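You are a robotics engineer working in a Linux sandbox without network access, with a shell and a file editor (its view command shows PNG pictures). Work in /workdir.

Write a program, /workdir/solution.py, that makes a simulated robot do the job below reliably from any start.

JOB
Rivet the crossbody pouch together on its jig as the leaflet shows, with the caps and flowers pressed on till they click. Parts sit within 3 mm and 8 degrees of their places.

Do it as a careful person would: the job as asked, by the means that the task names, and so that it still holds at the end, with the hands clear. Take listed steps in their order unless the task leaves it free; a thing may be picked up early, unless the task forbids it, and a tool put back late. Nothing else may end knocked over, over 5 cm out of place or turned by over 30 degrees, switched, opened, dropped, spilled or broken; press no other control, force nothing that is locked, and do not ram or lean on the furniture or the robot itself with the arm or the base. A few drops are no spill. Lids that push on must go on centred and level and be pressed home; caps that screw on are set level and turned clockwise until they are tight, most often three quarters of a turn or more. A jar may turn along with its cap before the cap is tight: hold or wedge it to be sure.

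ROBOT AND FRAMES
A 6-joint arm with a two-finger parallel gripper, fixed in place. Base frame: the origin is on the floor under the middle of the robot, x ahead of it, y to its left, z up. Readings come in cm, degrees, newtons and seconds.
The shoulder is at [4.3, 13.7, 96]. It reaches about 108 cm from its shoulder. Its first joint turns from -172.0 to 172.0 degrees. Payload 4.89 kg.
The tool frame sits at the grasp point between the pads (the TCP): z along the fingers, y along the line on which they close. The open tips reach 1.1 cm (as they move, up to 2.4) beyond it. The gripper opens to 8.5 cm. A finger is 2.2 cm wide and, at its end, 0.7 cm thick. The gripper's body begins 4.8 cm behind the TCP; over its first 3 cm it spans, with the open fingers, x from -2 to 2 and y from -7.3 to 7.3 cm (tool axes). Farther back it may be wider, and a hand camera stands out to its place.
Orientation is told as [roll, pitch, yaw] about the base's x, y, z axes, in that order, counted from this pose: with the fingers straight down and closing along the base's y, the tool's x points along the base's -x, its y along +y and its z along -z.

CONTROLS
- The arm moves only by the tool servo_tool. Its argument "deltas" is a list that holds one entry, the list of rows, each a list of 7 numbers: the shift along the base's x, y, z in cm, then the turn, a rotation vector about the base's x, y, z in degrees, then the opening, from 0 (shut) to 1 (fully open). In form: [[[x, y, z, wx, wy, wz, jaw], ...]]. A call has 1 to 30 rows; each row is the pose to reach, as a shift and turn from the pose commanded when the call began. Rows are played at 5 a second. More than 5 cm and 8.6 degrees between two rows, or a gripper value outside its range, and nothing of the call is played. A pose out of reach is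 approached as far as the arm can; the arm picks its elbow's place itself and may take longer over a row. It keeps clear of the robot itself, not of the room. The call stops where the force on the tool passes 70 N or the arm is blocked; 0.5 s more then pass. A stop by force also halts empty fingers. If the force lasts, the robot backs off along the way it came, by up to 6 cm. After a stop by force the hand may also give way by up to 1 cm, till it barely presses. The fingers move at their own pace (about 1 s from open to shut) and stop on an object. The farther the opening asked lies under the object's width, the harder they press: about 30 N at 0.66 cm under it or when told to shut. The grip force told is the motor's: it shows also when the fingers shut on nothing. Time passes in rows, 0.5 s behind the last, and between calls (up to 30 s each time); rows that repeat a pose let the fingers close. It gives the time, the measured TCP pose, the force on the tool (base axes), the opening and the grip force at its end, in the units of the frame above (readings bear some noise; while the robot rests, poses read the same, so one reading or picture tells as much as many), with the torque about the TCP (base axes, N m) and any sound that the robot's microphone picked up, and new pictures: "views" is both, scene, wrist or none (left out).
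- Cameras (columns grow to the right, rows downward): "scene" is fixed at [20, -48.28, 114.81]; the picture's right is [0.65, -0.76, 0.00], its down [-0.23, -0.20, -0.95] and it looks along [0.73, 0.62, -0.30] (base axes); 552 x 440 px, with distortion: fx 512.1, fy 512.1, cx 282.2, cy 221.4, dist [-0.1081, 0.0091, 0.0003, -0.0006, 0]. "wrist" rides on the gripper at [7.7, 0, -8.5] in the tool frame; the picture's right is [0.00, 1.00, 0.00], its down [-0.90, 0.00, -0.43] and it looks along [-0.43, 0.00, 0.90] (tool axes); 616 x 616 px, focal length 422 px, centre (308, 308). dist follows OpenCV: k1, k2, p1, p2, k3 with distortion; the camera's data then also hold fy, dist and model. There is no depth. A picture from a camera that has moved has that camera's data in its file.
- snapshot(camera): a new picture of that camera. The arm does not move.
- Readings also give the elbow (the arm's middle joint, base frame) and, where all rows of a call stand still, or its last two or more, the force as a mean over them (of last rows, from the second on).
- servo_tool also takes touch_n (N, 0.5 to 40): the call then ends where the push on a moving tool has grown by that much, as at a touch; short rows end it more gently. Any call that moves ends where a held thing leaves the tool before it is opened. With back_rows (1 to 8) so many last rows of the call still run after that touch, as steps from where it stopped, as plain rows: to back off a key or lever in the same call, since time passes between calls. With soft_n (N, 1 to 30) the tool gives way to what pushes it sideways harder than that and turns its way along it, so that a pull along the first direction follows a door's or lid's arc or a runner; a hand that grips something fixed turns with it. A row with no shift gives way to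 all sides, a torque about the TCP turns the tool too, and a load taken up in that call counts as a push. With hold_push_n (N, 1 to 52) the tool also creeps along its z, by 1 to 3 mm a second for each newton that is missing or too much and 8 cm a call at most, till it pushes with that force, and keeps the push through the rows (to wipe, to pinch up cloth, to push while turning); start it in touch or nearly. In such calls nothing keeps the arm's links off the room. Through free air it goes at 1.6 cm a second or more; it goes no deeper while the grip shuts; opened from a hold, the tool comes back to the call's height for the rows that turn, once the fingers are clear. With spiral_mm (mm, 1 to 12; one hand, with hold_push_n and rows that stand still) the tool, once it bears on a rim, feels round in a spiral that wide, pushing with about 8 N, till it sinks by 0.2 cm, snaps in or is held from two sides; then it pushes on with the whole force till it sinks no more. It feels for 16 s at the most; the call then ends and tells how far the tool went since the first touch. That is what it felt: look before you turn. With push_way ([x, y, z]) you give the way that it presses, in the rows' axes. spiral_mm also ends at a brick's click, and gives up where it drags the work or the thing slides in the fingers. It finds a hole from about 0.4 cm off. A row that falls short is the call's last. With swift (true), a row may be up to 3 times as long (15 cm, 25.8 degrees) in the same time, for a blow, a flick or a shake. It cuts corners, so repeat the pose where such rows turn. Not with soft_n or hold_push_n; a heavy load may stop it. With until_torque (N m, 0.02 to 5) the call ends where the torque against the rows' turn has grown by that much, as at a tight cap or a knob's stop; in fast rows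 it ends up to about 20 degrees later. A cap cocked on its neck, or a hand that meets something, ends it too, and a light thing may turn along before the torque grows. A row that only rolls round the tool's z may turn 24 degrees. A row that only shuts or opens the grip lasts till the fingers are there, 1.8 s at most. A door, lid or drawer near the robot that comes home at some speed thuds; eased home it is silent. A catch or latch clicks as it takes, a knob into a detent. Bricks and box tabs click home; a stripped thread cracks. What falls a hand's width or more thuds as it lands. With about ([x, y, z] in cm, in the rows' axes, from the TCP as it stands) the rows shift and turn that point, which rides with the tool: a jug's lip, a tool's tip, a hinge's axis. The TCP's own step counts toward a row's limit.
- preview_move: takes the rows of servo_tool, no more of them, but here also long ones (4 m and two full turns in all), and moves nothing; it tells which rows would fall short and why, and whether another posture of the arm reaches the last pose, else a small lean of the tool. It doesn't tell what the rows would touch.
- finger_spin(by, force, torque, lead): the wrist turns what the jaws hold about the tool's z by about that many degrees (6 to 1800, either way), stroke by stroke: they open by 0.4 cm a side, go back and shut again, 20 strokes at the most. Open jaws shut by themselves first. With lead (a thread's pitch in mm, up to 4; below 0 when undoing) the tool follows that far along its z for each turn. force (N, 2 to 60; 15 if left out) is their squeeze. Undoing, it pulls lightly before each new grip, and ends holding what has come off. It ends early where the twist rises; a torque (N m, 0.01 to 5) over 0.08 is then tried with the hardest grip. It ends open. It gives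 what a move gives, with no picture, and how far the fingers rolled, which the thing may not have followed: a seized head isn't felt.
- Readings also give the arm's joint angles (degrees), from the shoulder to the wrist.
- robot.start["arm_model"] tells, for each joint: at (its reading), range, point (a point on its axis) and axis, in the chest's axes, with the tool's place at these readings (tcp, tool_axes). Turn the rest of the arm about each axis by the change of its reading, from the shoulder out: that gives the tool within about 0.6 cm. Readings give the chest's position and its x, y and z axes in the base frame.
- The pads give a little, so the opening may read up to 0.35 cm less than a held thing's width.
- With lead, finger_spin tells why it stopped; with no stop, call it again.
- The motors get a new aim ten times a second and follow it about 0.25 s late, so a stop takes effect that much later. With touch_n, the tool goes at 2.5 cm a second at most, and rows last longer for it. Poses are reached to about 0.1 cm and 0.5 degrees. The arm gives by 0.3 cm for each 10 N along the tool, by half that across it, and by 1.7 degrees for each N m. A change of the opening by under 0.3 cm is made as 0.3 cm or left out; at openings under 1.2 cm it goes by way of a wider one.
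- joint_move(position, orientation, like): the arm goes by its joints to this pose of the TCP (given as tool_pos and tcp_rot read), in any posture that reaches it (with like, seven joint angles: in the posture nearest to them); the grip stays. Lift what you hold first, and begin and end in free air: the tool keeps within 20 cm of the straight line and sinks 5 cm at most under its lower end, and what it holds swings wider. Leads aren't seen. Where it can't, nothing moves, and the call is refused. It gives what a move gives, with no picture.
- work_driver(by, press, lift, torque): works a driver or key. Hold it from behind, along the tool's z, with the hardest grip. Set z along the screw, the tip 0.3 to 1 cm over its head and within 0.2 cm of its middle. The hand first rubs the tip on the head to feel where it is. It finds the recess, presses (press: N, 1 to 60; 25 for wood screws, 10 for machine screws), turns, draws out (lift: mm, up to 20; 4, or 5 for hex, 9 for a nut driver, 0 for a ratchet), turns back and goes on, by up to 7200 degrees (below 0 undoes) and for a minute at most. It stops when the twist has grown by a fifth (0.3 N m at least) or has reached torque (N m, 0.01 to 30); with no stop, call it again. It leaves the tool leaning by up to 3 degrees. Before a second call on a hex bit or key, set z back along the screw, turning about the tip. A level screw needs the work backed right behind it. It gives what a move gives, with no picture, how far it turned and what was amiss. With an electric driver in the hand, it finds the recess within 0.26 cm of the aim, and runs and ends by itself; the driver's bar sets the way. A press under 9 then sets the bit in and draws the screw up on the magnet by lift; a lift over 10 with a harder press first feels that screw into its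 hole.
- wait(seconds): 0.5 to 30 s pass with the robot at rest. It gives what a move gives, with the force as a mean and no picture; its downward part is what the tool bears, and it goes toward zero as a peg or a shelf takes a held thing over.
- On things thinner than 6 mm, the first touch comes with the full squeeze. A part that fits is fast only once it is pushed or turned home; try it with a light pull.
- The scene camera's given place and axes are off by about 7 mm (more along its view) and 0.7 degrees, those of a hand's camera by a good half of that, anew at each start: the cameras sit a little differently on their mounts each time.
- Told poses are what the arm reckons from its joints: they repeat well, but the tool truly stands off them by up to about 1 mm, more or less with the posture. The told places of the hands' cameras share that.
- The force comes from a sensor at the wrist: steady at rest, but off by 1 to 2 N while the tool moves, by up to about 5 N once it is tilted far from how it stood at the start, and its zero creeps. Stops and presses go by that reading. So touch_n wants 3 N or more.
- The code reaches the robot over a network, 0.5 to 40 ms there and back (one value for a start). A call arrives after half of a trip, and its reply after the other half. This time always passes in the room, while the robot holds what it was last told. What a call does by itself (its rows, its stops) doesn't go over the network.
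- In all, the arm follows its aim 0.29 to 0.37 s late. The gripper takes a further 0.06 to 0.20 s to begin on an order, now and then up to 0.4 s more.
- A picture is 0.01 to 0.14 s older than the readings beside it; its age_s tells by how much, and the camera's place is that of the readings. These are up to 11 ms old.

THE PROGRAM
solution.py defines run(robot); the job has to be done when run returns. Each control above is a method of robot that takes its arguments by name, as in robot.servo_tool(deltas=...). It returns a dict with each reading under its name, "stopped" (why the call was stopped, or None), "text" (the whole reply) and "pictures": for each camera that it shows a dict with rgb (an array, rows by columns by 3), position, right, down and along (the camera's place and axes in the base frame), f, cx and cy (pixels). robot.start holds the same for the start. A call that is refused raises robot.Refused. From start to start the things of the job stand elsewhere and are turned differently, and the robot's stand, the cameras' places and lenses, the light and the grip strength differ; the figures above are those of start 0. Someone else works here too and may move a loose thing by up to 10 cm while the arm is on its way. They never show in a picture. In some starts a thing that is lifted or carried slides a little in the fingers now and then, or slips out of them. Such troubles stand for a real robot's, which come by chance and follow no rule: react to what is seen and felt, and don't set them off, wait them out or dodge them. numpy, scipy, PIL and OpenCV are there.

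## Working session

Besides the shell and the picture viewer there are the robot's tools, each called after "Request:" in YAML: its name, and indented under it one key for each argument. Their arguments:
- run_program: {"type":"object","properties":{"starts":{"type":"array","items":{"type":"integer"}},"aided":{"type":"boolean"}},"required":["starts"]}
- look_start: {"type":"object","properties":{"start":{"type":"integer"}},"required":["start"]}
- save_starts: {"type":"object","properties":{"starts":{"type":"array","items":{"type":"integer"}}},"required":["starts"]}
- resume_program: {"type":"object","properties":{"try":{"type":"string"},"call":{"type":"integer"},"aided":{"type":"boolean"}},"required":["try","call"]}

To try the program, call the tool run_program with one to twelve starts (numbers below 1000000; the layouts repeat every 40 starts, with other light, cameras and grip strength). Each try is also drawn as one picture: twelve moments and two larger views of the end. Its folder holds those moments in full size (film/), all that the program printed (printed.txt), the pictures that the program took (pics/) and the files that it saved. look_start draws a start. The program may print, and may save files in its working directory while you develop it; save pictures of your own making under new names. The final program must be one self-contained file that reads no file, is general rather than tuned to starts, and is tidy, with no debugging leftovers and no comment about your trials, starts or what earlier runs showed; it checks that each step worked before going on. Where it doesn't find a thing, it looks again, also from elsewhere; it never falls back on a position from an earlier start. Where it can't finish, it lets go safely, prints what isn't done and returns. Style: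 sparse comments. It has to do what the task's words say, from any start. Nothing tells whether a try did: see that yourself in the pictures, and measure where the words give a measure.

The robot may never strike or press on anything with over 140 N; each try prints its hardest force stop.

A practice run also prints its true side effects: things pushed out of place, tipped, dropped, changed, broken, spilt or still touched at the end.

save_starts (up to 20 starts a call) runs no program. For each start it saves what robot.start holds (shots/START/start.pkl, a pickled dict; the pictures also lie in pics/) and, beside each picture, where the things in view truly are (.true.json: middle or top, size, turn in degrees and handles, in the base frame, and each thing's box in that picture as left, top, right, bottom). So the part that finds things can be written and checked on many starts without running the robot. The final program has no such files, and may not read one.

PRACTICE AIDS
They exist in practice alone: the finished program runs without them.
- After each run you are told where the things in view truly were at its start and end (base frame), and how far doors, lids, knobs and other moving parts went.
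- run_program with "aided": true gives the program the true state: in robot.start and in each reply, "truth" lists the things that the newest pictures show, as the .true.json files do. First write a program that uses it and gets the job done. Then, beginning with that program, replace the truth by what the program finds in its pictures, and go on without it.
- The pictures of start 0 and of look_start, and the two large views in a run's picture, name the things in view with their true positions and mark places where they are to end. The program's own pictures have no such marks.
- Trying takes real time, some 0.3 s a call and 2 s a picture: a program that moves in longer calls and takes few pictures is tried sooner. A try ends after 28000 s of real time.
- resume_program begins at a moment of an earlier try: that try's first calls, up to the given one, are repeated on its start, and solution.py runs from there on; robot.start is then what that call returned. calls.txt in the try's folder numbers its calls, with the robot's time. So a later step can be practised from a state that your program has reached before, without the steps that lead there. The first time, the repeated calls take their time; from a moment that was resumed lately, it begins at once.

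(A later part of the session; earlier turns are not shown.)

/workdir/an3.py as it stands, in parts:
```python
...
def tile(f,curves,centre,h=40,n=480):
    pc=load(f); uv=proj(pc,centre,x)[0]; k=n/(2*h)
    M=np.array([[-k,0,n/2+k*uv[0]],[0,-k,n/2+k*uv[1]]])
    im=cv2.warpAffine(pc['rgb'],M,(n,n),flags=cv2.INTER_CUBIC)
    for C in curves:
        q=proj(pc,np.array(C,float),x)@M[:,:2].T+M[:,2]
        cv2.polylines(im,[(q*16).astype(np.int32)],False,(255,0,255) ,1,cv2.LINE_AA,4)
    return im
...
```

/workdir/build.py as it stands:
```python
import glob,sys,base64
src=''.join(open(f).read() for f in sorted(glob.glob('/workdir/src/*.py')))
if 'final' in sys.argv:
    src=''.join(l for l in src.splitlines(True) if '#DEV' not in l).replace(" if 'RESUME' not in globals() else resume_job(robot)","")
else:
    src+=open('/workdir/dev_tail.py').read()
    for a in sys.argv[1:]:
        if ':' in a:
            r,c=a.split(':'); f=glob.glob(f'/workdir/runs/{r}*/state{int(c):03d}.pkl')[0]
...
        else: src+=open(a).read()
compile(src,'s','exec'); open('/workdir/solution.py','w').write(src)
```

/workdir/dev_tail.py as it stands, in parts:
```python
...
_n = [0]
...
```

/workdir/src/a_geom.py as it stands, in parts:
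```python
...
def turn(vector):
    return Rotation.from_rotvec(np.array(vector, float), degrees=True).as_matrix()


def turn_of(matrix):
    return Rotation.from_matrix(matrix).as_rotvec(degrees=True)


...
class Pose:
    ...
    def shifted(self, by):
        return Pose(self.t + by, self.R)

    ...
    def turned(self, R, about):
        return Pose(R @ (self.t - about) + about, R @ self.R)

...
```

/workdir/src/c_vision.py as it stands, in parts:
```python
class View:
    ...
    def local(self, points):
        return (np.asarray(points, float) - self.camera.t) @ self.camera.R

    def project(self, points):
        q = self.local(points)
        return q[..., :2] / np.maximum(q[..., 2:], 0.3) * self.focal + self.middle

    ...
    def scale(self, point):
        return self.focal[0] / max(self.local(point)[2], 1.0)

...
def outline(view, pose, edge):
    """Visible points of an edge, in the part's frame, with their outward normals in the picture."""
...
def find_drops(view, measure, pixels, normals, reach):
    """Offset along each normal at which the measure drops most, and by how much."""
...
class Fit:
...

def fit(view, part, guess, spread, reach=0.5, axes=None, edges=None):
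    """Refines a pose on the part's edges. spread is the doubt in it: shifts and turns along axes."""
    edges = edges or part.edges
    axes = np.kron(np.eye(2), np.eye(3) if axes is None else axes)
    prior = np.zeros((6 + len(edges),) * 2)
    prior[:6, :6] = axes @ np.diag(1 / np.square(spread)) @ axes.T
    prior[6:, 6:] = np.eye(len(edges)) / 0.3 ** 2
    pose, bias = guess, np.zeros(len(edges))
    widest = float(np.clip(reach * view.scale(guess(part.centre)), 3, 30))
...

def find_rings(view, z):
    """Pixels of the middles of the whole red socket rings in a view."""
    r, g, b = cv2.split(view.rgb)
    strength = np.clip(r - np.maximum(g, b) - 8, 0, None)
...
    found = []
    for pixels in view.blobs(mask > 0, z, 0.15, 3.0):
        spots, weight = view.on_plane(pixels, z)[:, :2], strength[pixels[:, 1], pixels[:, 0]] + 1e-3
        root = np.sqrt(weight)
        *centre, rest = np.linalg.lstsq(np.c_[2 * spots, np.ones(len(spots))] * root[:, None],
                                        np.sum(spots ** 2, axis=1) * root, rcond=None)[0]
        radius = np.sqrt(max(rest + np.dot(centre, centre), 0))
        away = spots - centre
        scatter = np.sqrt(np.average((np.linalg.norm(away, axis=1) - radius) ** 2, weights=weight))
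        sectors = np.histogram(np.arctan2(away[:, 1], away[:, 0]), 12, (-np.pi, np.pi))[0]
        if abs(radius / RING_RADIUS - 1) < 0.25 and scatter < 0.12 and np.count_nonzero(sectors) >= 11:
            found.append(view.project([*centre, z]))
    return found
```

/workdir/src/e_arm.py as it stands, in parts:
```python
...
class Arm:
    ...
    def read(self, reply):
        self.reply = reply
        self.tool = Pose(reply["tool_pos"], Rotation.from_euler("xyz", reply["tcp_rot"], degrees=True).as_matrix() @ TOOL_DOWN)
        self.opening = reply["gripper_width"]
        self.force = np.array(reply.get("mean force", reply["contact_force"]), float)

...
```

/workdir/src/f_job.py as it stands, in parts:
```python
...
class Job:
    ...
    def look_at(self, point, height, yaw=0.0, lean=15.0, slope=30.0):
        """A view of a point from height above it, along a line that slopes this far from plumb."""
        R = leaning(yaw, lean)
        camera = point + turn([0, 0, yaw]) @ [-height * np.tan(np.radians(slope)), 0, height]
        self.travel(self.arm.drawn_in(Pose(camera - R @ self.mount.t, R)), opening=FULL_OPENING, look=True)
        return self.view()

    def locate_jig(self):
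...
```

View /tmp/a.png

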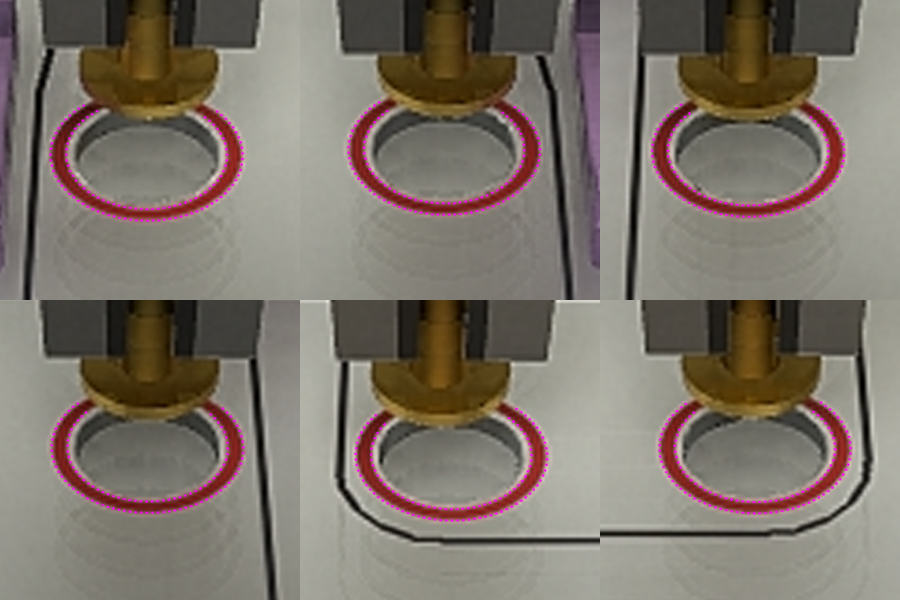

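```bash
cd /workdir && python3 - <<'E'
p='src/c_vision.py'; s=open(p).read()
a=s.index("def fit("); b=s.index("def find_rings")
s=s[:a]+'''def fit(views, part, guess, spread, reach=0.5, axes=None):
    """Refines a pose on the part's edges. spread is the doubt in it: shifts and turns along axes."""
    views, edges = views if isinstance(views, list) else [views], part.edges
    axes = np.kron(np.eye(2), np.eye(3) if axes is None else axes)
    prior = np.zeros((6 + len(edges),) * 2)
    prior[:6, :6] = axes @ np.diag(1 / np.square(spread)) @ axes.T
    prior[6:, 6:] = np.eye(len(edges)) / 0.3 ** 2
    pose, bias = guess, np.zeros(len(edges))
    widest = float(np.clip(reach * views[0].scale(guess(part.centre)), 3, 30))
    for width in [widest, widest, *np.geomspace(widest, 2.0, 4)[1:]]:
        pivot = pose(part.centre)
        rows, gaps, groups, seen = [], [], [], []
        for view, (k, edge) in itertools.product(views, enumerate(edges)):
            points, normals = outline(view, pose, edge)
            world = pose(points)
            gap, drop = find_drops(view, edge.measure, view.project(world), normals, round(2 * width) / 2)
            q, n = view.local(world), normals * view.focal
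            pull = np.c_[n, -np.sum(n * q[:, :2], axis=1) / q[:, 2]] / q[:, 2:] @ view.camera.R.T
            rows.append(np.c_[pull, np.radians(np.cross(world - pivot, pull)), np.tile(np.eye(len(edges))[k], (len(q), 1))])
            gaps.append(gap - bias[k])
            groups.append(np.full(len(q), k))
            seen.append(np.clip((drop - 0.02) / 0.05, 0, 1))
        rows, gaps, groups, seen = np.vstack(rows), *map(np.concatenate, (gaps, groups, seen))
        off = np.r_[pivot - guess(part.centre), turn_of(pose.R @ guess.R.T), bias]
        step = np.zeros(len(off))
        for soft in np.geomspace(width / 1.5, max(width / 5, 0.5), 5):
            weight = seen / (1 + ((gaps - rows @ step) / soft) ** 2) ** 2
            step = np.linalg.solve(rows.T @ (rows * weight[:, None]) + prior, rows.T @ (weight * gaps) - prior @ off)
        pose, bias = pose.turned(turn(step[3:6]), pivot).shifted(step[:3]), bias + step[6:]
    good = (np.abs(gaps - rows @ step) < 1.0) & (seen > 0.4)
    counts = np.bincount(groups, minlength=len(edges))
    result = Fit(part, pose, np.bincount(groups, good, len(edges)) / np.maximum(counts, 1), counts)
    result.bias = bias  #DEV
    return result


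'''+s[b:]
open(p,'w').write(s)
E
cat > /tmp/x1.py <<'E'
def work(self):
    self.locate_jig()
    for u,v,h in ((-1,-21,11),(5,-21,11),(9,-21,11),(-6,-33,11),(4,-36,14),(2,22,15),(2,36,15)):
        for yaw,lean,slope in ((0,18,43),(70,18,43),(-70,18,43),(0,0,10))+(((170,10,40),) if u<0 else ()):
            self.look_at(self.jig([u,v,-.9]),h,yaw,lean,slope); print(_n[0],u,v,yaw)
Job.work=work
E
python3 build.py /tmp/x1.py
```

```text
(no output)
```

Request:
run_program:
  starts: [1,2]

```text
start 1: the program ran to its end; ended at 144 s after 40 calls; force stops 0; side effects: none; picture: runs/018_start1/film.png
truly, at the start (base frame, cm): rivet post middle [70.2, -10.7, 76.3], turned -90.0 degrees; rivet post middle [70.2, -14.9, 76.3], turned -90.0 degrees; rivet post middle [70.2, -19.1, 76.3], turned -90.0 degrees; rivet post middle [74.4, -10.7, 76.3], turned -90.0 degrees; back panel middle [77.9, 42.3, 76.2], turned -93.0 degrees; tall pocket middle [76.7, 28.3, 76.2], turned -93.0 degrees; short pocket middle [81.9, -30.0, 76.2], turned -90.0 degrees; strap tab middle [71.2, -26.1, 76.0], turned -90.0 degrees; strap tab middle [71.2, -33.1, 76.0], turned -90.0 degrees; rivet cap middle [78.6, -10.7, 76.0], turned -90.0 degrees; felt flower middle [86.5, -11.5, 76.1], turned -90.0 degrees; felt flower middle [86.5, -17.5, 76.1], turned -90.0 degrees; rivet tray middle [78.0, -22.5, 75.6], turned -90.0 degrees
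truly, at the end (base frame, cm): back panel middle [77.9, 42.3, 76.2], turned -93.0 degrees; tall pocket middle [76.7, 28.3, 76.2], turned -93.0 degrees; short pocket middle [81.9, -30.0, 76.2], turned -90.0 degrees; strap tab middle [71.2, -26.1, 76.0], turned -90.0 degrees; strap tab middle [71.2, -33.1, 76.0], turned -90.0 degrees; felt flower middle [86.5, -17.5, 76.1], turned -90.0 degrees; panel tray middle [77.5, 35.3, 75.6], turned -93.0 degrees; marking chalk middle [80.7, 58.1, 75.3], turned -6.0 degrees; sewing pedal middle [101.0, 35.7, 78.5], turned to -0.0 degrees (shut 0.0, open 11.0); foot control middle [101.0, 35.0, 75.8], turned -90.0 degrees; pedal cord middle [99.2, 54.1, 75.2]; rivet jig middle [84.0, 6.5, 76.1], turned -90.0 degrees; needle case middle [119.4, 50.3, 79.1], turned -108.0 degrees; hem tape pack middle [119.8, 49.9, 78.2], turned -101.0 degrees; pink box lid middle [120.0, 49.5, 77.4], turned -98.0 degrees; notions tin middle [120.2, 50.3, 81.6], turned -104.0 degrees
truly, parts that move: sewing pedal turns from 0 (shut) to 11 (open) degrees: -0 at the start, -0 to -0 on the way, -0 at the end
calib 24 [-0.03  0.15  0.07  0.37 -0.33  0.08 75.3   6.58 76.39 -0.33] 0.008021857025508743 [0.99 1.   1.01]
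8 -1 -21 0
9 -1 -21 70
10 -1 -21 -70
11 -1 -21 0
12 -1 -21 170
13 5 -21 0
14 5 -21 70
15 5 -21 -70
16 5 -21 0
17 9 -21 0
18 9 -21 70
19 9 -21 -70
20 9 -21 0
21 -6 -33 0
22 -6 -33 70
23 -6 -33 -70
24 -6 -33 0
25 -6 -33 170
26 4 -36 0
27 4 -36 70
28 4 -36 -70
29 4 -36 0
30 2 22 0
31 2 22 70
32 2 22 -70
33 2 22 0
34 2 36 0
35 2 36 70
36 2 36 -70
37 2 36 0

start 2: the program ran to its end; ended at 143 s after 40 calls; force stops 0; side effects: none; picture: runs/018_start2/film.png
truly, at the start (base frame, cm): rivet post middle [70.4, -3.8, 76.3], turned -93.0 degrees; rivet post middle [70.1, -8.0, 76.3], turned -93.0 degrees; rivet post middle [69.9, -12.1, 76.3], turned -93.0 degrees; rivet post middle [74.5, -4.0, 76.3], turned -93.0 degrees; rivet post middle [74.3, -8.2, 76.3], turned -93.0 degrees; rivet post middle [74.1, -12.4, 76.3], turned -93.0 degrees; back panel middle [78.0, 46.7, 76.2], turned -89.0 degrees; tall pocket middle [77.9, 32.7, 76.2], turned -89.0 degrees; short pocket middle [81.0, -23.7, 76.2], turned -93.0 degrees; strap tab middle [70.5, -19.2, 76.0], turned -93.0 degrees; strap tab middle [70.1, -26.2, 76.0], turned -93.0 degrees; rivet cap middle [78.7, -4.2, 76.0], turned -93.0 degrees; rivet cap middle [78.5, -8.4, 76.0], turned -93.0 degrees; rivet cap middle [78.3, -12.6, 76.0], turned -93.0 degrees; rivet cap middle [82.9, -4.5, 76.0], turned -93.0 degrees; rivet cap middle [82.7, -8.7, 76.0], turned -93.0 degrees
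truly, at the end (base frame, cm): rivet post middle [70.4, -3.8, 76.3], turned -93.0 degrees; rivet post middle [70.1, -8.0, 76.3], turned -93.0 degrees; rivet post middle [69.9, -12.1, 76.3], turned -93.0 degrees; rivet post middle [74.5, -4.0, 76.3], turned -93.0 degrees; rivet post middle [74.3, -8.2, 76.3], turned -93.0 degrees; rivet post middle [74.1, -12.4, 76.3], turned -93.0 degrees; back panel middle [78.0, 46.7, 76.2], turned -89.0 degrees; tall pocket middle [77.9, 32.7, 76.2], turned -89.0 degrees; short pocket middle [81.0, -23.7, 76.2], turned -93.0 degrees; strap tab middle [70.5, -19.2, 76.0], turned -93.0 degrees; strap tab middle [70.1, -26.2, 76.0], turned -93.0 degrees; rivet cap middle [78.7, -4.2, 76.0], turned -93.0 degrees; rivet cap middle [78.5, -8.4, 76.0], turned -93.0 degrees; rivet cap middle [78.3, -12.6, 76.0], turned -93.0 degrees; rivet cap middle [82.9, -4.5, 76.0], turned -93.0 degrees; rivet cap middle [82.7, -8.7, 76.0], turned -93.0 degrees
calib 27 [-0.21 -0.2   0.33 -0.03  0.12  0.16 75.31 11.47 76.44  0.11] 0.008398044212664811 [0.97 1.   1.03]
8 -1 -21 0
9 -1 -21 70
10 -1 -21 -70
11 -1 -21 0
12 -1 -21 170
13 5 -21 0
14 5 -21 70
15 5 -21 -70
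16 5 -21 0
17 9 -21 0
18 9 -21 70
19 9 -21 -70
20 9 -21 0
21 -6 -33 0
22 -6 -33 70
23 -6 -33 -70
24 -6 -33 0
25 -6 -33 170
26 4 -36 0
27 4 -36 70
28 4 -36 -70
29 4 -36 0
30 2 22 0
31 2 22 70
32 2 22 -70
33 2 22 0
34 2 36 0
35 2 36 70
36 2 36 -70
37 2 36 0
```

```bash
cd /workdir && wc -l src/*.py && cat build.py dev_tail.py off.py
```

```text
   70 src/a_geom.py
  114 src/b_shapes.py
  194 src/c_vision.py
  117 src/d_find.py
  107 src/e_arm.py
  310 src/f_job.py
  912 total
import glob,sys,base64
src=''.join(open(f).read() for f in sorted(glob.glob('/workdir/src/*.py')))
if 'final' in sys.argv:
    src=''.join(l for l in src.splitlines(True) if '#DEV' not in l).replace(" if 'RESUME' not in globals() else resume_job(robot)","")
else:
    src+=open('/workdir/dev_tail.py').read()
    for a in sys.argv[1:]:
        if ':' in a:
            r,c=a.split(':'); f=glob.glob(f'/workdir/runs/{r}*/state{int(c):03d}.pkl')[0]
            src+='RESUME = %r\n'%base64.b64encode(open(f,'rb').read())
        else: src+=open(a).read()
compile(src,'s','exec'); open('/workdir/solution.py','w').write(src)


import pickle as _pk, os as _os
np.set_printoptions(precision=2, suppress=True, linewidth=200)
_n = [0]
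_calls = [0]
def log_view(job, view):
    _n[0] += 1
    pic = {k: v for k, v in view.picture.items() if k != "rgb"}
    ok, png = cv2.imencode(".png", np.asarray(view.picture["rgb"]))
    _pk.dump(dict(pic=pic, png=png, tool=(view.tool.t, view.tool.R), mount=(job.mount.t, job.mount.R), opening=view.opening,
                  balance=job.balance, jig=job.jig and (job.jig.t, job.jig.R), seated=[(p.name, q.t, q.R) for p, q in job.seated]), open(f"v{_n[0]:03d}.pkl", "wb"))
def log_call(arm, pose):
    r = arm.reply
    extra = [l for l in r["text"].split("\n") if not l.startswith(("time", "tool_pos", "tcp_rot", "contact_f", "mean f", "moment", "gripper_w", "grasp_f", "joint a", "elbow", "joints allow", "chest", "pictures"))]
    if extra:
        print("   !", r["time"], [e[:110] for e in extra], arm.force)
def log_fit(tag, f, ref):
    print(f"{tag} v{_n[0]} {f.part.name}", f.pose.t, "d", f.pose(f.part.centre) - ref(f.part.centre), turn_of(f.pose.R @ ref.R.T), f.shares[:3], f.counts[:3])


import base64 as _b64, io as _io
_KEEP = {p.name: p for p in (POST, CAP, TAB, YELLOW, PINK, BACK, TALL, SHORT)}
def _flat(o):
    if isinstance(o, Part): return ("@part", o.name)
    if isinstance(o, (Pose, Fit)) or type(o).__name__ in ("Arm", "Step"): return ("@obj", type(o).__name__, {k: _flat(v) for k, v in vars(o).items() if k not in ("robot", "reply")})
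    if isinstance(o, View): return None
    if isinstance(o, dict): return ("@dict", [(_flat(k), _flat(v)) for k, v in o.items()])
    if isinstance(o, (list, tuple)): return ("@" + type(o).__name__, [_flat(v) for v in o])
    return o
def _rich(o):
    if not isinstance(o, tuple): return o
    if o[0] == "@part": return _KEEP[o[1]]
    if o[0] == "@obj":
        c = globals()[o[1]]; x = c.__new__(c); x.__dict__.update({k: _rich(v) for k, v in o[2].items()}); return x
    if o[0] == "@dict": return {_rich(k): _rich(v) for k, v in o[1]}
    return (list if o[0] == "@list" else tuple)(_rich(v) for v in o[1])
class _Counting:
    def __init__(self, robot): self._r = robot
    def __getattr__(self, k):
        f = getattr(self._r, k)
        if k in ("start", "Refused"): return f
        def g(**kw):
            _calls[0] += 1
            return f(**kw)
        return g
def log_state(job):
    _pk.dump(dict(state=_flat(vars(job)), calls=_calls[0], n=_n[0]), open(f"state{_calls[0]:03d}.pkl", "wb"))
    print(f"== step {len(job.seated)} call {_calls[0]} t {job.arm.reply['time']}")
def resume_job(robot):
    d = _pk.loads(_b64.b64decode(RESUME)); job = Job.__new__(Job); job.__dict__.update(_rich(d["state"]))
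    job.arm.robot = robot; job.arm.read(robot.start); _calls[0] = d["calls"]; _n[0] = d["n"]
    return job
_run = run
def run(robot):
    _run(_Counting(robot))
import pickle,glob,sys
src=''.join(open(f).read() for f in sorted(glob.glob('/workdir/src/**.py')))
exec(src+open('/workdir/dev_tail.py').read())
np.set_printoptions(precision=3,suppress=True,linewidth=170)
def load(p): return pickle.load(open(p,'rb'))
def axes_of(pc):
    u,_,v=np.linalg.svd(np.c_[pc['right'],pc['down'],pc['along']]); return u@v
M0=np.c_[[0,1,0],[-.9028,0,-.4305],[-.4305,0,.9028]]; u,_,v=np.linalg.svd(M0); M0=u@v
def tool_of(pc): return Pose(pc['tool_pos'],axes_of(pc)@M0.T)
def mount_of(x): return Pose(np.array([7.7,0,-8.5])+x[:3],M0@turn(x[3:6]))
def overlay(view,items,centre=None,h=60,n=480,fingers=False):
    uv=view.middle if centre is None else view.project(centre); k=n/(2*h)
    M=np.array([[-k,0,n/2+k*uv[0]],[0,-k,n/2+k*uv[1]]])
    im=cv2.warpAffine(np.uint8(np.clip(view.picture['rgb'],0,255)),M,(n,n),flags=cv2.INTER_CUBIC)
    for edges,pose in items:
        for e in edges:
            P,N=outline(view,pose,e)
            for q in view.project(pose(P))@M[:,:2].T+M[:,2]: cv2.circle(im,(int(q[0]*8),int(q[1]*8)),5,(255,0,255) if e.measure!='magenta' else (0,255,255),-1,cv2.LINE_AA,3)
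    if fingers:
        for p in finger_shapes(view.opening):
            q=hull_of(view,view.tool,p)[1]@M[:,:2].T+M[:,2]; cv2.polylines(im,[np.int32(q*8)],True,(0,255,0),1,cv2.LINE_AA,3)
    return im
def sheet(T,cols,path='/tmp/a.png'):
    while len(T)%cols: T.append(np.zeros_like(T[0]))
    cv2.imwrite(path,np.vstack([np.hstack(T[i:i+cols]) for i in range(0,len(T),cols)])[:,:,::-1])
def lv(run,n):
    d=load(glob.glob(f'/workdir/runs/{run}*/v{n:03d}.pkl')[0] if glob.glob(f'/workdir/runs/{run}*/v{n:03d}.pkl') else glob.glob(f'/workdir/runs/{run}*/**/v{n:03d}.pkl',recursive=True)[0])
    pic=dict(d['pic']); pic['rgb']=cv2.imdecode(d['png'],cv2.IMREAD_UNCHANGED)
    v=View(pic,Pose(*d['tool']),Pose(*d['mount']),d['opening'],d['balance'])
    j=Job.__new__(Job); j.jig=d['jig'] and Pose(*d['jig']); P={p.name:p for p in (POST,CAP,TAB,YELLOW,PINK,BACK,TALL,SHORT)}
    j.seated=[(P[n],Pose(t,R)) for n,t,R in d['seated']]; j.loose=[]; j.mats={}; j.mount=Pose(*d['mount'])
    v.job=j
    return v
def whole(v,items=(),n=616): return overlay(v,items,None,308,n)
```

```bash
cd /workdir && cat src/a_geom.py src/b_shapes.py src/c_vision.py
```

```text
"""Rivets the crossbody pouch together on its jig, in the leaflet's order. Units: cm, degrees, N."""
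import functools
import itertools

import cv2
import numpy as np
from scipy.optimize import least_squares
from scipy.spatial.transform import Rotation

UP = np.array([0.0, 0.0, 1.0])
TOOL_DOWN = np.diag([-1.0, 1.0, -1.0])


def turn(vector):
    return Rotation.from_rotvec(np.array(vector, float), degrees=True).as_matrix()


def turn_of(matrix):
    return Rotation.from_matrix(matrix).as_rotvec(degrees=True)


def wrap(angle, period=360.0):
    return (angle + period / 2) % period - period / 2


def heading(vector):
    return float(np.degrees(np.arctan2(vector[1], vector[0])))


def apart(a, b):
    return float(np.hypot(a[0] - b[0], a[1] - b[1]))


def leaning(yaw, lean):
    """Tool axes with the fingertips swung out from straight down by lean, toward yaw."""
    return turn([0, 0, yaw]) @ turn([0, -lean, 0]) @ TOOL_DOWN


class Pose:
    def __init__(self, t=(0, 0, 0), R=None, yaw=0.0):
        self.t = np.array(t, float)
        self.R = turn([0, 0, yaw]) if R is None else R

    def __call__(self, points):
        return np.asarray(points, float) @ self.R.T + self.t

    def __mul__(self, other):
        return Pose(self(other.t), self.R @ other.R)

    def inverse(self):
        return Pose(-self.R.T @ self.t, self.R.T)

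    def shifted(self, by):
        return Pose(self.t + by, self.R)

    def raised(self, by):
        return self.shifted(UP * by)

    def turned(self, R, about):
        return Pose(R @ (self.t - about) + about, R @ self.R)

    @property
    def yaw(self):
        return heading(self.R[:, 0])

    @property
    def slant(self):
        return float(np.degrees(np.arccos(np.clip(self.R[2, 2], -1, 1))))


# Shapes are unions of convex point sets. The jig's x runs from its near sockets to the far ones.

def circle(radius, z, centre=(0, 0), n=24):
    a = np.linspace(0, 2 * np.pi, n, endpoint=False)
    return np.c_[centre[0] + radius * np.cos(a), centre[1] + radius * np.sin(a), np.full(n, z)]


def lathe(profile, centre=(0, 0)):
    return np.vstack([circle(r, z, centre) for r, z in profile])


def box(xs, ys, zs):
    return np.array(list(itertools.product(xs, ys, zs)), float)


def prism(outline, *heights):
    return np.vstack([np.c_[outline[:, :2], np.full(len(outline), z)] for z in heights])


def rounded(x0, x1, half, near, far):
    """Outline of a rectangle whose near and far corners are rounded by these radii."""
    a = np.radians(np.linspace(0, 90, 7))
    side = np.vstack([np.c_[x0 + near * (1 - np.cos(a)), half - near * (1 - np.sin(a))],
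                      np.c_[x1 - far * (1 - np.cos(a)), half - far * (1 - np.sin(a))]])
    return np.vstack([side, side * [1, -1]])


class Edge:
    """An outline across which a colour measure drops. With through, it is seen through a hole."""

    def __init__(self, measure, pieces, cover=(), through=False):
        self.measure, self.pieces, self.cover, self.through = measure, list(pieces), list(cover), through


class Part:
    def __init__(self, name, edges, centre, radius, height):
        self.name, self.edges = name, edges
        self.centre, self.radius, self.height = np.array(centre, float), radius, height


SOCKETS = [np.array([u, v, 0.0]) for u in (13.5, 9.5, 0.0) for v in (4.4, -4.4)]
SOCKET_DEPTH = 0.3
RING_RADIUS = 0.78
SHEET = 0.2
MAT_UNDER_JIG = 0.93
TABLE_UNDER_JIG = 1.4
JIG_PLATE = (-2.8, 20.2, 9.9)
REST_CENTRE = np.array([13.5, 7.6, 0.5])

POST_HEAD = lathe([(0.42, 0.0), (0.6, 0.2), (0.6, 0.31)])
POST_STEM = lathe([(0.24, 0.3), (0.24, 1.52), (0.14, 1.73)])
POST = Part("rivet post", [Edge("yellow", [POST_HEAD, POST_STEM])], (0, 0, 0.8), 0.6, 1.73)
CAP_BODY = lathe([(0.585, 0.02), (0.585, 0.71), (0.53, 0.82), (0.35, 0.92), (0.1, 0.95)])
CAP = Part("rivet cap", [Edge("yellow", [CAP_BODY])], (0, 0, 0.45), 0.6, 0.95)

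PETALS = [lathe([(0.545, 0.45), (0.545, 0.86)], c) for c in circle(1.045, 0, n=12)[1::2]]
BUTTON = lathe([(0.58, 0.86), (0.58, 1.12)])
FLOWER_BODY = PETALS + [lathe([(0.95, 0.45), (0.95, 0.86)])]
YELLOW = Part("yellow flower", [Edge("yellow", FLOWER_BODY, [BUTTON])], (0, 0, 0.7), 1.55, 1.2)
PINK = Part("pink flower", [Edge("pink", FLOWER_BODY, [BUTTON])], (0, 0, 0.7), 1.55, 1.2)
STUDS = {YELLOW: np.array([4.8, -1.9, SHEET]), PINK: np.array([3.0, 1.6, SHEET])}

# A tab's x runs from its hole to its ring.
TAB_STRAP = prism(rounded(-0.83, 3.3, 0.89, 0.2, 0.0), 0, SHEET)
TAB_FOLD = np.vstack([box((2.85 - half, 2.85 + half), (-0.89, 0.89), (z,))
                      for half, z in ((0.48, 0.0), (0.48, 0.7), (0.39, 0.91), (0.18, 1.0))])
RING_PATH = np.array([(2.85, 1.25, 0.5)] + [(3.48 + 1.27 * np.sin(a), 1.25 * np.cos(a), 0.5)
                                           for a in np.linspace(0, np.pi, 9)] + [(2.85, -1.25, 0.5)])
RING_WIRE = 0.185 * np.vstack([circle(np.cos(a), np.sin(a), n=8) for a in np.radians([-75, -35, 0, 35, 75])])
TAB_RING = [np.vstack([a + RING_WIRE, b + RING_WIRE])
            for a, b in zip(RING_PATH, np.roll(RING_PATH, -1, axis=0))]
TAB_HOLE = [circle(0.35, 0), circle(0.35, SHEET)]
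TAB = Part("strap tab", [Edge("dark", [TAB_STRAP, TAB_FOLD], TAB_RING[:-1]),
                         Edge("yellow", TAB_RING[:-1], [TAB_FOLD, TAB_RING[-1]]),
                         Edge("light", TAB_HOLE, through=True)], (2.05, 0, 0.3), 3.0, 1.05)


def panel(name, length, knob, corner):
    holes = [s for s in SOCKETS if s[0] < length]
    knob_body = lathe([(0.75, SHEET), (0.79, 0.45), (0.79, 1.16), (0.65, 1.34)], (knob, 0))
    bores = [[circle(0.34, 0, h), circle(0.34, SHEET, h)] for h in holes]
    face = prism(rounded(0.11, length - 1.01, 4.19, 0.0, max(corner - 1.0, 0.0)), SHEET)
    rim = prism(rounded(-0.9, length, 5.2, 0.8, corner), 0, SHEET)
    edges = [Edge("white", [face], [knob_body] + [b[1] for b in bores]), Edge("dark", [rim], [knob_body]),
             Edge("tan", [knob_body])] + [Edge("light", b, [face], through=True) for b in bores]
    part = Part(name, edges, (knob, 0, 0.7), 0.8, 1.33)
    part.length, part.holes, part.face, part.rim = length, holes, face, rim
    return part


BACK = panel("back panel", 18.3, 16.3, 4.05)
TALL = panel("tall pocket", 14.5, 12.1, 0.0)
SHORT = panel("short pocket", 10.5, 8.1, 0.0)
PANELS = [BACK, TALL, SHORT]

FULL_OPENING = 8.5
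PAD_HALF = 1.1


def tip_reach(opening):
    """How far the fingertips stand beyond the tool's centre point."""
    return float(np.sqrt(5.7 ** 2 - (opening / 2 - 0.65) ** 2) - 3.3)


def finger_shapes(opening):
    y, z = opening / 2, tip_reach(opening)
    pad = box((-PAD_HALF, PAD_HALF), (y, y + 0.65), (z - 3.8, z))
    back = np.vstack([box((-0.8, 0.8), (y + 0.3, y + 1.35), (z - 0.55,)),
                      box((-0.8, 0.8), (y + 0.3, y + 1.7), (z - 3.8,))])
    links = np.vstack([box((-1.3, 1.3), (y + 0.1, y + 1.6), (z - 3.8,)), box((-0.8, 0.8), (y + 3.4,), (z - 3.8,)),
                       box((-2.0, 2.0), (0.3, 7.3), (-6.5,))])
    return [piece * [1, side, 1] for piece in (pad, back, links) for side in (1, -1)]


class View:
    """A wrist picture, with the camera placed from the tool's pose and the mount."""

    def __init__(self, picture, tool, mount, opening, balance):
        self.picture, self.tool, self.opening = picture, tool, opening
        self.camera = tool * mount
        self.focal = np.array([picture["f"], picture.get("fy", picture["f"])], float)
        self.middle = np.array([picture["cx"], picture["cy"]], float) - 0.5
        rgb = np.asarray(picture["rgb"], np.float32)
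        if picture.get("dist") is not None:
            K = np.array([[self.focal[0], 0, self.middle[0]], [0, self.focal[1], self.middle[1]], [0, 0, 1]])
            rgb = cv2.undistort(rgb, K, np.array(picture["dist"], float))
        self.rgb = cv2.GaussianBlur(rgb, (0, 0), 0.7) * np.float32(balance)
        self.measures = {}

    def local(self, points):
        return (np.asarray(points, float) - self.camera.t) @ self.camera.R

    def project(self, points):
        q = self.local(points)
        return q[..., :2] / np.maximum(q[..., 2:], 0.3) * self.focal + self.middle

    def on_plane(self, pixels, z):
        flat = (np.asarray(pixels, float) - self.middle) / self.focal
        rays = np.concatenate([flat, np.ones_like(flat[..., :1])], axis=-1) @ self.camera.R.T
        return self.camera.t + rays * (z - self.camera.t[2]) / np.minimum(rays[..., 2:], -0.02)

    def scale(self, point):
        return self.focal[0] / max(self.local(point)[2], 1.0)

    def draw(self, pieces, pose):
        mask = np.zeros(self.rgb.shape[:2], np.uint8)
        for piece in pieces:
            hull = cv2.convexHull(np.int32(self.project(pose(piece)) * 16))
            cv2.fillConvexPoly(mask, hull, 1, shift=4)
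        return mask

    def free(self):
        hidden = cv2.dilate(self.draw(finger_shapes(self.opening), self.tool), np.ones((5, 5), np.uint8))
        hidden[:2] = hidden[-2:] = hidden[:, :2] = hidden[:, -2:] = 1
        return np.float32(1 - hidden)

    def __getitem__(self, name):
        if name not in self.measures:
            r, g, b = cv2.split(self.rgb)
            self.measures[name] = np.float32({
                "gold": lambda: (np.minimum(r, g) - b) / (np.minimum(r, g) + b + 20),
                "yellow": lambda: (np.minimum(r, g) - b) / 150,
                "pink": lambda: (r - g) / 150,
                "tan": lambda: (r - b) / 200,
                "brown": lambda: (r - b) / (r + b + 20),
                "red": lambda: (r - np.maximum(g, b)) / (r + 20),
                "green": lambda: (g - r) / (g + r + 20),
                "blue": lambda: (b - g) / (b + g + 20),
                "magenta": lambda: (r + b - 2 * g) / (r + g + b + 30),
                "white": lambda: np.minimum(np.minimum(r, g), b) / 255,
                "light": lambda: np.sqrt(g / 255),
                "dark": lambda: -np.sqrt(g / 255),
            }[name]())
        return self.measures[name]

    @staticmethod
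    def sample(image, pixels):
        pixels = np.float32(pixels)
        grid = pixels.reshape(-1, pixels.shape[-2] if pixels.ndim > 2 else 1, 2)
        if not grid.size:
            return np.zeros(pixels.shape[:-1], np.float32)
        return cv2.remap(image, grid, None, cv2.INTER_LINEAR).reshape(pixels.shape[:-1])

    def blobs(self, mask, z, least, most):
        """Connected regions with an area between least and most (cm2), as pixel arrays."""
        count, labels, stats, centres = cv2.connectedComponentsWithStats(np.uint8(mask & (self.free > 0)))
        for i in np.flatnonzero(stats[1:, 4] >= 8) + 1:
            spot = self.on_plane(centres[i], z)
            if least <= stats[i, 4] / self.scale(spot) ** 2 <= most and apart(spot, self.camera.t) < 60:
                x, y, w, h = stats[i, :4]
                yield np.argwhere(labels[y:y + h, x:x + w] == i)[:, ::-1] + [x, y]


def hull_of(view, pose, piece):
    """Corners (in the piece's frame and in pixels) and outward normals of a piece's silhouette."""
    pixels = view.project(pose(piece))
    order = cv2.convexHull(np.float32(pixels), returnPoints=False)[:, 0]
    corners = pixels[order]
    sides = np.roll(corners, -1, axis=0) - corners
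    lengths = np.maximum(np.linalg.norm(sides, axis=1), 1e-6)
    normals = sides[:, ::-1] * [1, -1] / lengths[:, None]
    normals *= np.sign(np.sum(normals * (corners - corners.mean(0))))
    return piece[order], corners, normals, lengths


def outline(view, pose, edge):
    """Visible points of an edge, in the part's frame, with their outward normals in the picture."""
    hulls = [hull_of(view, pose, piece) for piece in edge.pieces + edge.cover]
    points, normals = [np.zeros((0, 3))], [np.zeros((0, 2))]
    for k, (corners, _, outward, lengths) in enumerate(hulls[:len(edge.pieces)]):
        ends = np.cumsum(np.minimum(lengths, 900))
        along = np.arange(0.5, ends[-1], max(1.5, ends[-1] / 500))
        side = np.searchsorted(ends, along)
        share = ((ends[side] - along) / np.minimum(lengths, 900)[side])[:, None]
        spots = corners[side] * share + np.roll(corners, -1, axis=0)[side] * (1 - share)
        pixels = view.project(pose(spots))
        keep = (view.sample(view.free, pixels) > 0.99) & (view.local(pose(spots))[:, 2] > 1.5)
        for j, (_, others, facing, _) in enumerate(hulls):
            if j != k:
                outside = (pixels @ facing.T - np.sum(others * facing, axis=1)).max(axis=1)
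                if j >= len(edge.pieces):
                    keep &= outside > 1.5
                else:
                    keep &= outside < 0.1 if edge.through else outside > 0.2
        points.append(spots[keep])
        normals.append(outward[side][keep])
    return np.vstack(points), np.vstack(normals)


def find_drops(view, measure, pixels, normals, reach):
    """Offset along each normal at which the measure drops most, and by how much."""
    steps = np.arange(-reach - 1.5, reach + 1.51, 0.5)
    profile = view.sample(view[measure], pixels[:, None] + steps[:, None] * normals[:, None])
    drop, steps = profile[:, :-4] - profile[:, 4:], steps[2:-2]
    best = np.argmax(drop[:, 1:-1] * np.exp(-0.4 * (steps[1:-1] / reach) ** 2), axis=1) + 1
    before, at, after = (drop[np.arange(len(best)), best + k] for k in (-1, 0, 1))
    bend = np.maximum(2 * at - before - after, 1e-4)
    return steps[best] + 0.5 * np.clip(0.5 * (after - before) / bend, -1, 1), at


class Fit:
    def __init__(self, part, pose, shares, counts):
        self.part, self.pose, self.shares, self.counts = part, pose, shares, counts
        self.share = shares[0]
        self.place = pose(part.centre)


FLAT = (0.5, 0.5, 0.01, 0.02, 0.02, 8.0)
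ROUND = (0.5, 0.5, 0.01, 0.02, 0.02, 0.02)


def fit(views, part, guess, spread, reach=0.5, axes=None):
    """Refines a pose on the part's edges. spread is the doubt in it: shifts and turns along axes."""
    views, edges = views if isinstance(views, list) else [views], part.edges
    axes = np.kron(np.eye(2), np.eye(3) if axes is None else axes)
    prior = np.zeros((6 + len(edges),) * 2)
    prior[:6, :6] = axes @ np.diag(1 / np.square(spread)) @ axes.T
    prior[6:, 6:] = np.eye(len(edges)) / 0.3 ** 2
    pose, bias = guess, np.zeros(len(edges))
    widest = float(np.clip(reach * views[0].scale(guess(part.centre)), 3, 30))
    for width in [widest, widest, *np.geomspace(widest, 2.0, 4)[1:]]:
        pivot = pose(part.centre)
        rows, gaps, groups, seen = [], [], [], []
        for view, (k, edge) in itertools.product(views, enumerate(edges)):
            points, normals = outline(view, pose, edge)
            world = pose(points)
            gap, drop = find_drops(view, edge.measure, view.project(world), normals, round(2 * width) / 2)
            q, n = view.local(world), normals * view.focal
            pull = np.c_[n, -np.sum(n * q[:, :2], axis=1) / q[:, 2]] / q[:, 2:] @ view.camera.R.T
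            rows.append(np.c_[pull, np.radians(np.cross(world - pivot, pull)), np.tile(np.eye(len(edges))[k], (len(q), 1))])
            gaps.append(gap - bias[k])
            groups.append(np.full(len(q), k))
            seen.append(np.clip((drop - 0.02) / 0.05, 0, 1))
        rows, gaps, groups, seen = np.vstack(rows), *map(np.concatenate, (gaps, groups, seen))
        off = np.r_[pivot - guess(part.centre), turn_of(pose.R @ guess.R.T), bias]
        step = np.zeros(len(off))
        for soft in np.geomspace(width / 1.5, max(width / 5, 0.5), 5):
            weight = seen / (1 + ((gaps - rows @ step) / soft) ** 2) ** 2
            step = np.linalg.solve(rows.T @ (rows * weight[:, None]) + prior, rows.T @ (weight * gaps) - prior @ off)
        pose, bias = pose.turned(turn(step[3:6]), pivot).shifted(step[:3]), bias + step[6:]
    good = (np.abs(gaps - rows @ step) < 1.0) & (seen > 0.4)
    counts = np.bincount(groups, minlength=len(edges))
    result = Fit(part, pose, np.bincount(groups, good, len(edges)) / np.maximum(counts, 1), counts)
    result.bias = bias  #DEV
    return result


def find_rings(view, z):
    """Pixels of the middles of the whole red socket rings in a view."""
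    r, g, b = cv2.split(view.rgb)
    strength = np.clip(r - np.maximum(g, b) - 8, 0, None)
    mask = cv2.dilate(np.uint8((view["red"] > 0.13) & (view["gold"] < 0.13) & (view["magenta"] > 0.1)), np.ones((3, 3)))
    found = []
    for pixels in view.blobs(mask > 0, z, 0.15, 3.0):
        spots, weight = view.on_plane(pixels, z)[:, :2], strength[pixels[:, 1], pixels[:, 0]] + 1e-3
        root = np.sqrt(weight)
        *centre, rest = np.linalg.lstsq(np.c_[2 * spots, np.ones(len(spots))] * root[:, None],
                                        np.sum(spots ** 2, axis=1) * root, rcond=None)[0]
        radius = np.sqrt(max(rest + np.dot(centre, centre), 0))
        away = spots - centre
        scatter = np.sqrt(np.average((np.linalg.norm(away, axis=1) - radius) ** 2, weights=weight))
        sectors = np.histogram(np.arctan2(away[:, 1], away[:, 0]), 12, (-np.pi, np.pi))[0]
        if abs(radius / RING_RADIUS - 1) < 0.25 and scatter < 0.12 and np.count_nonzero(sectors) >= 11:
            found.append(view.project([*centre, z]))
    return found
```

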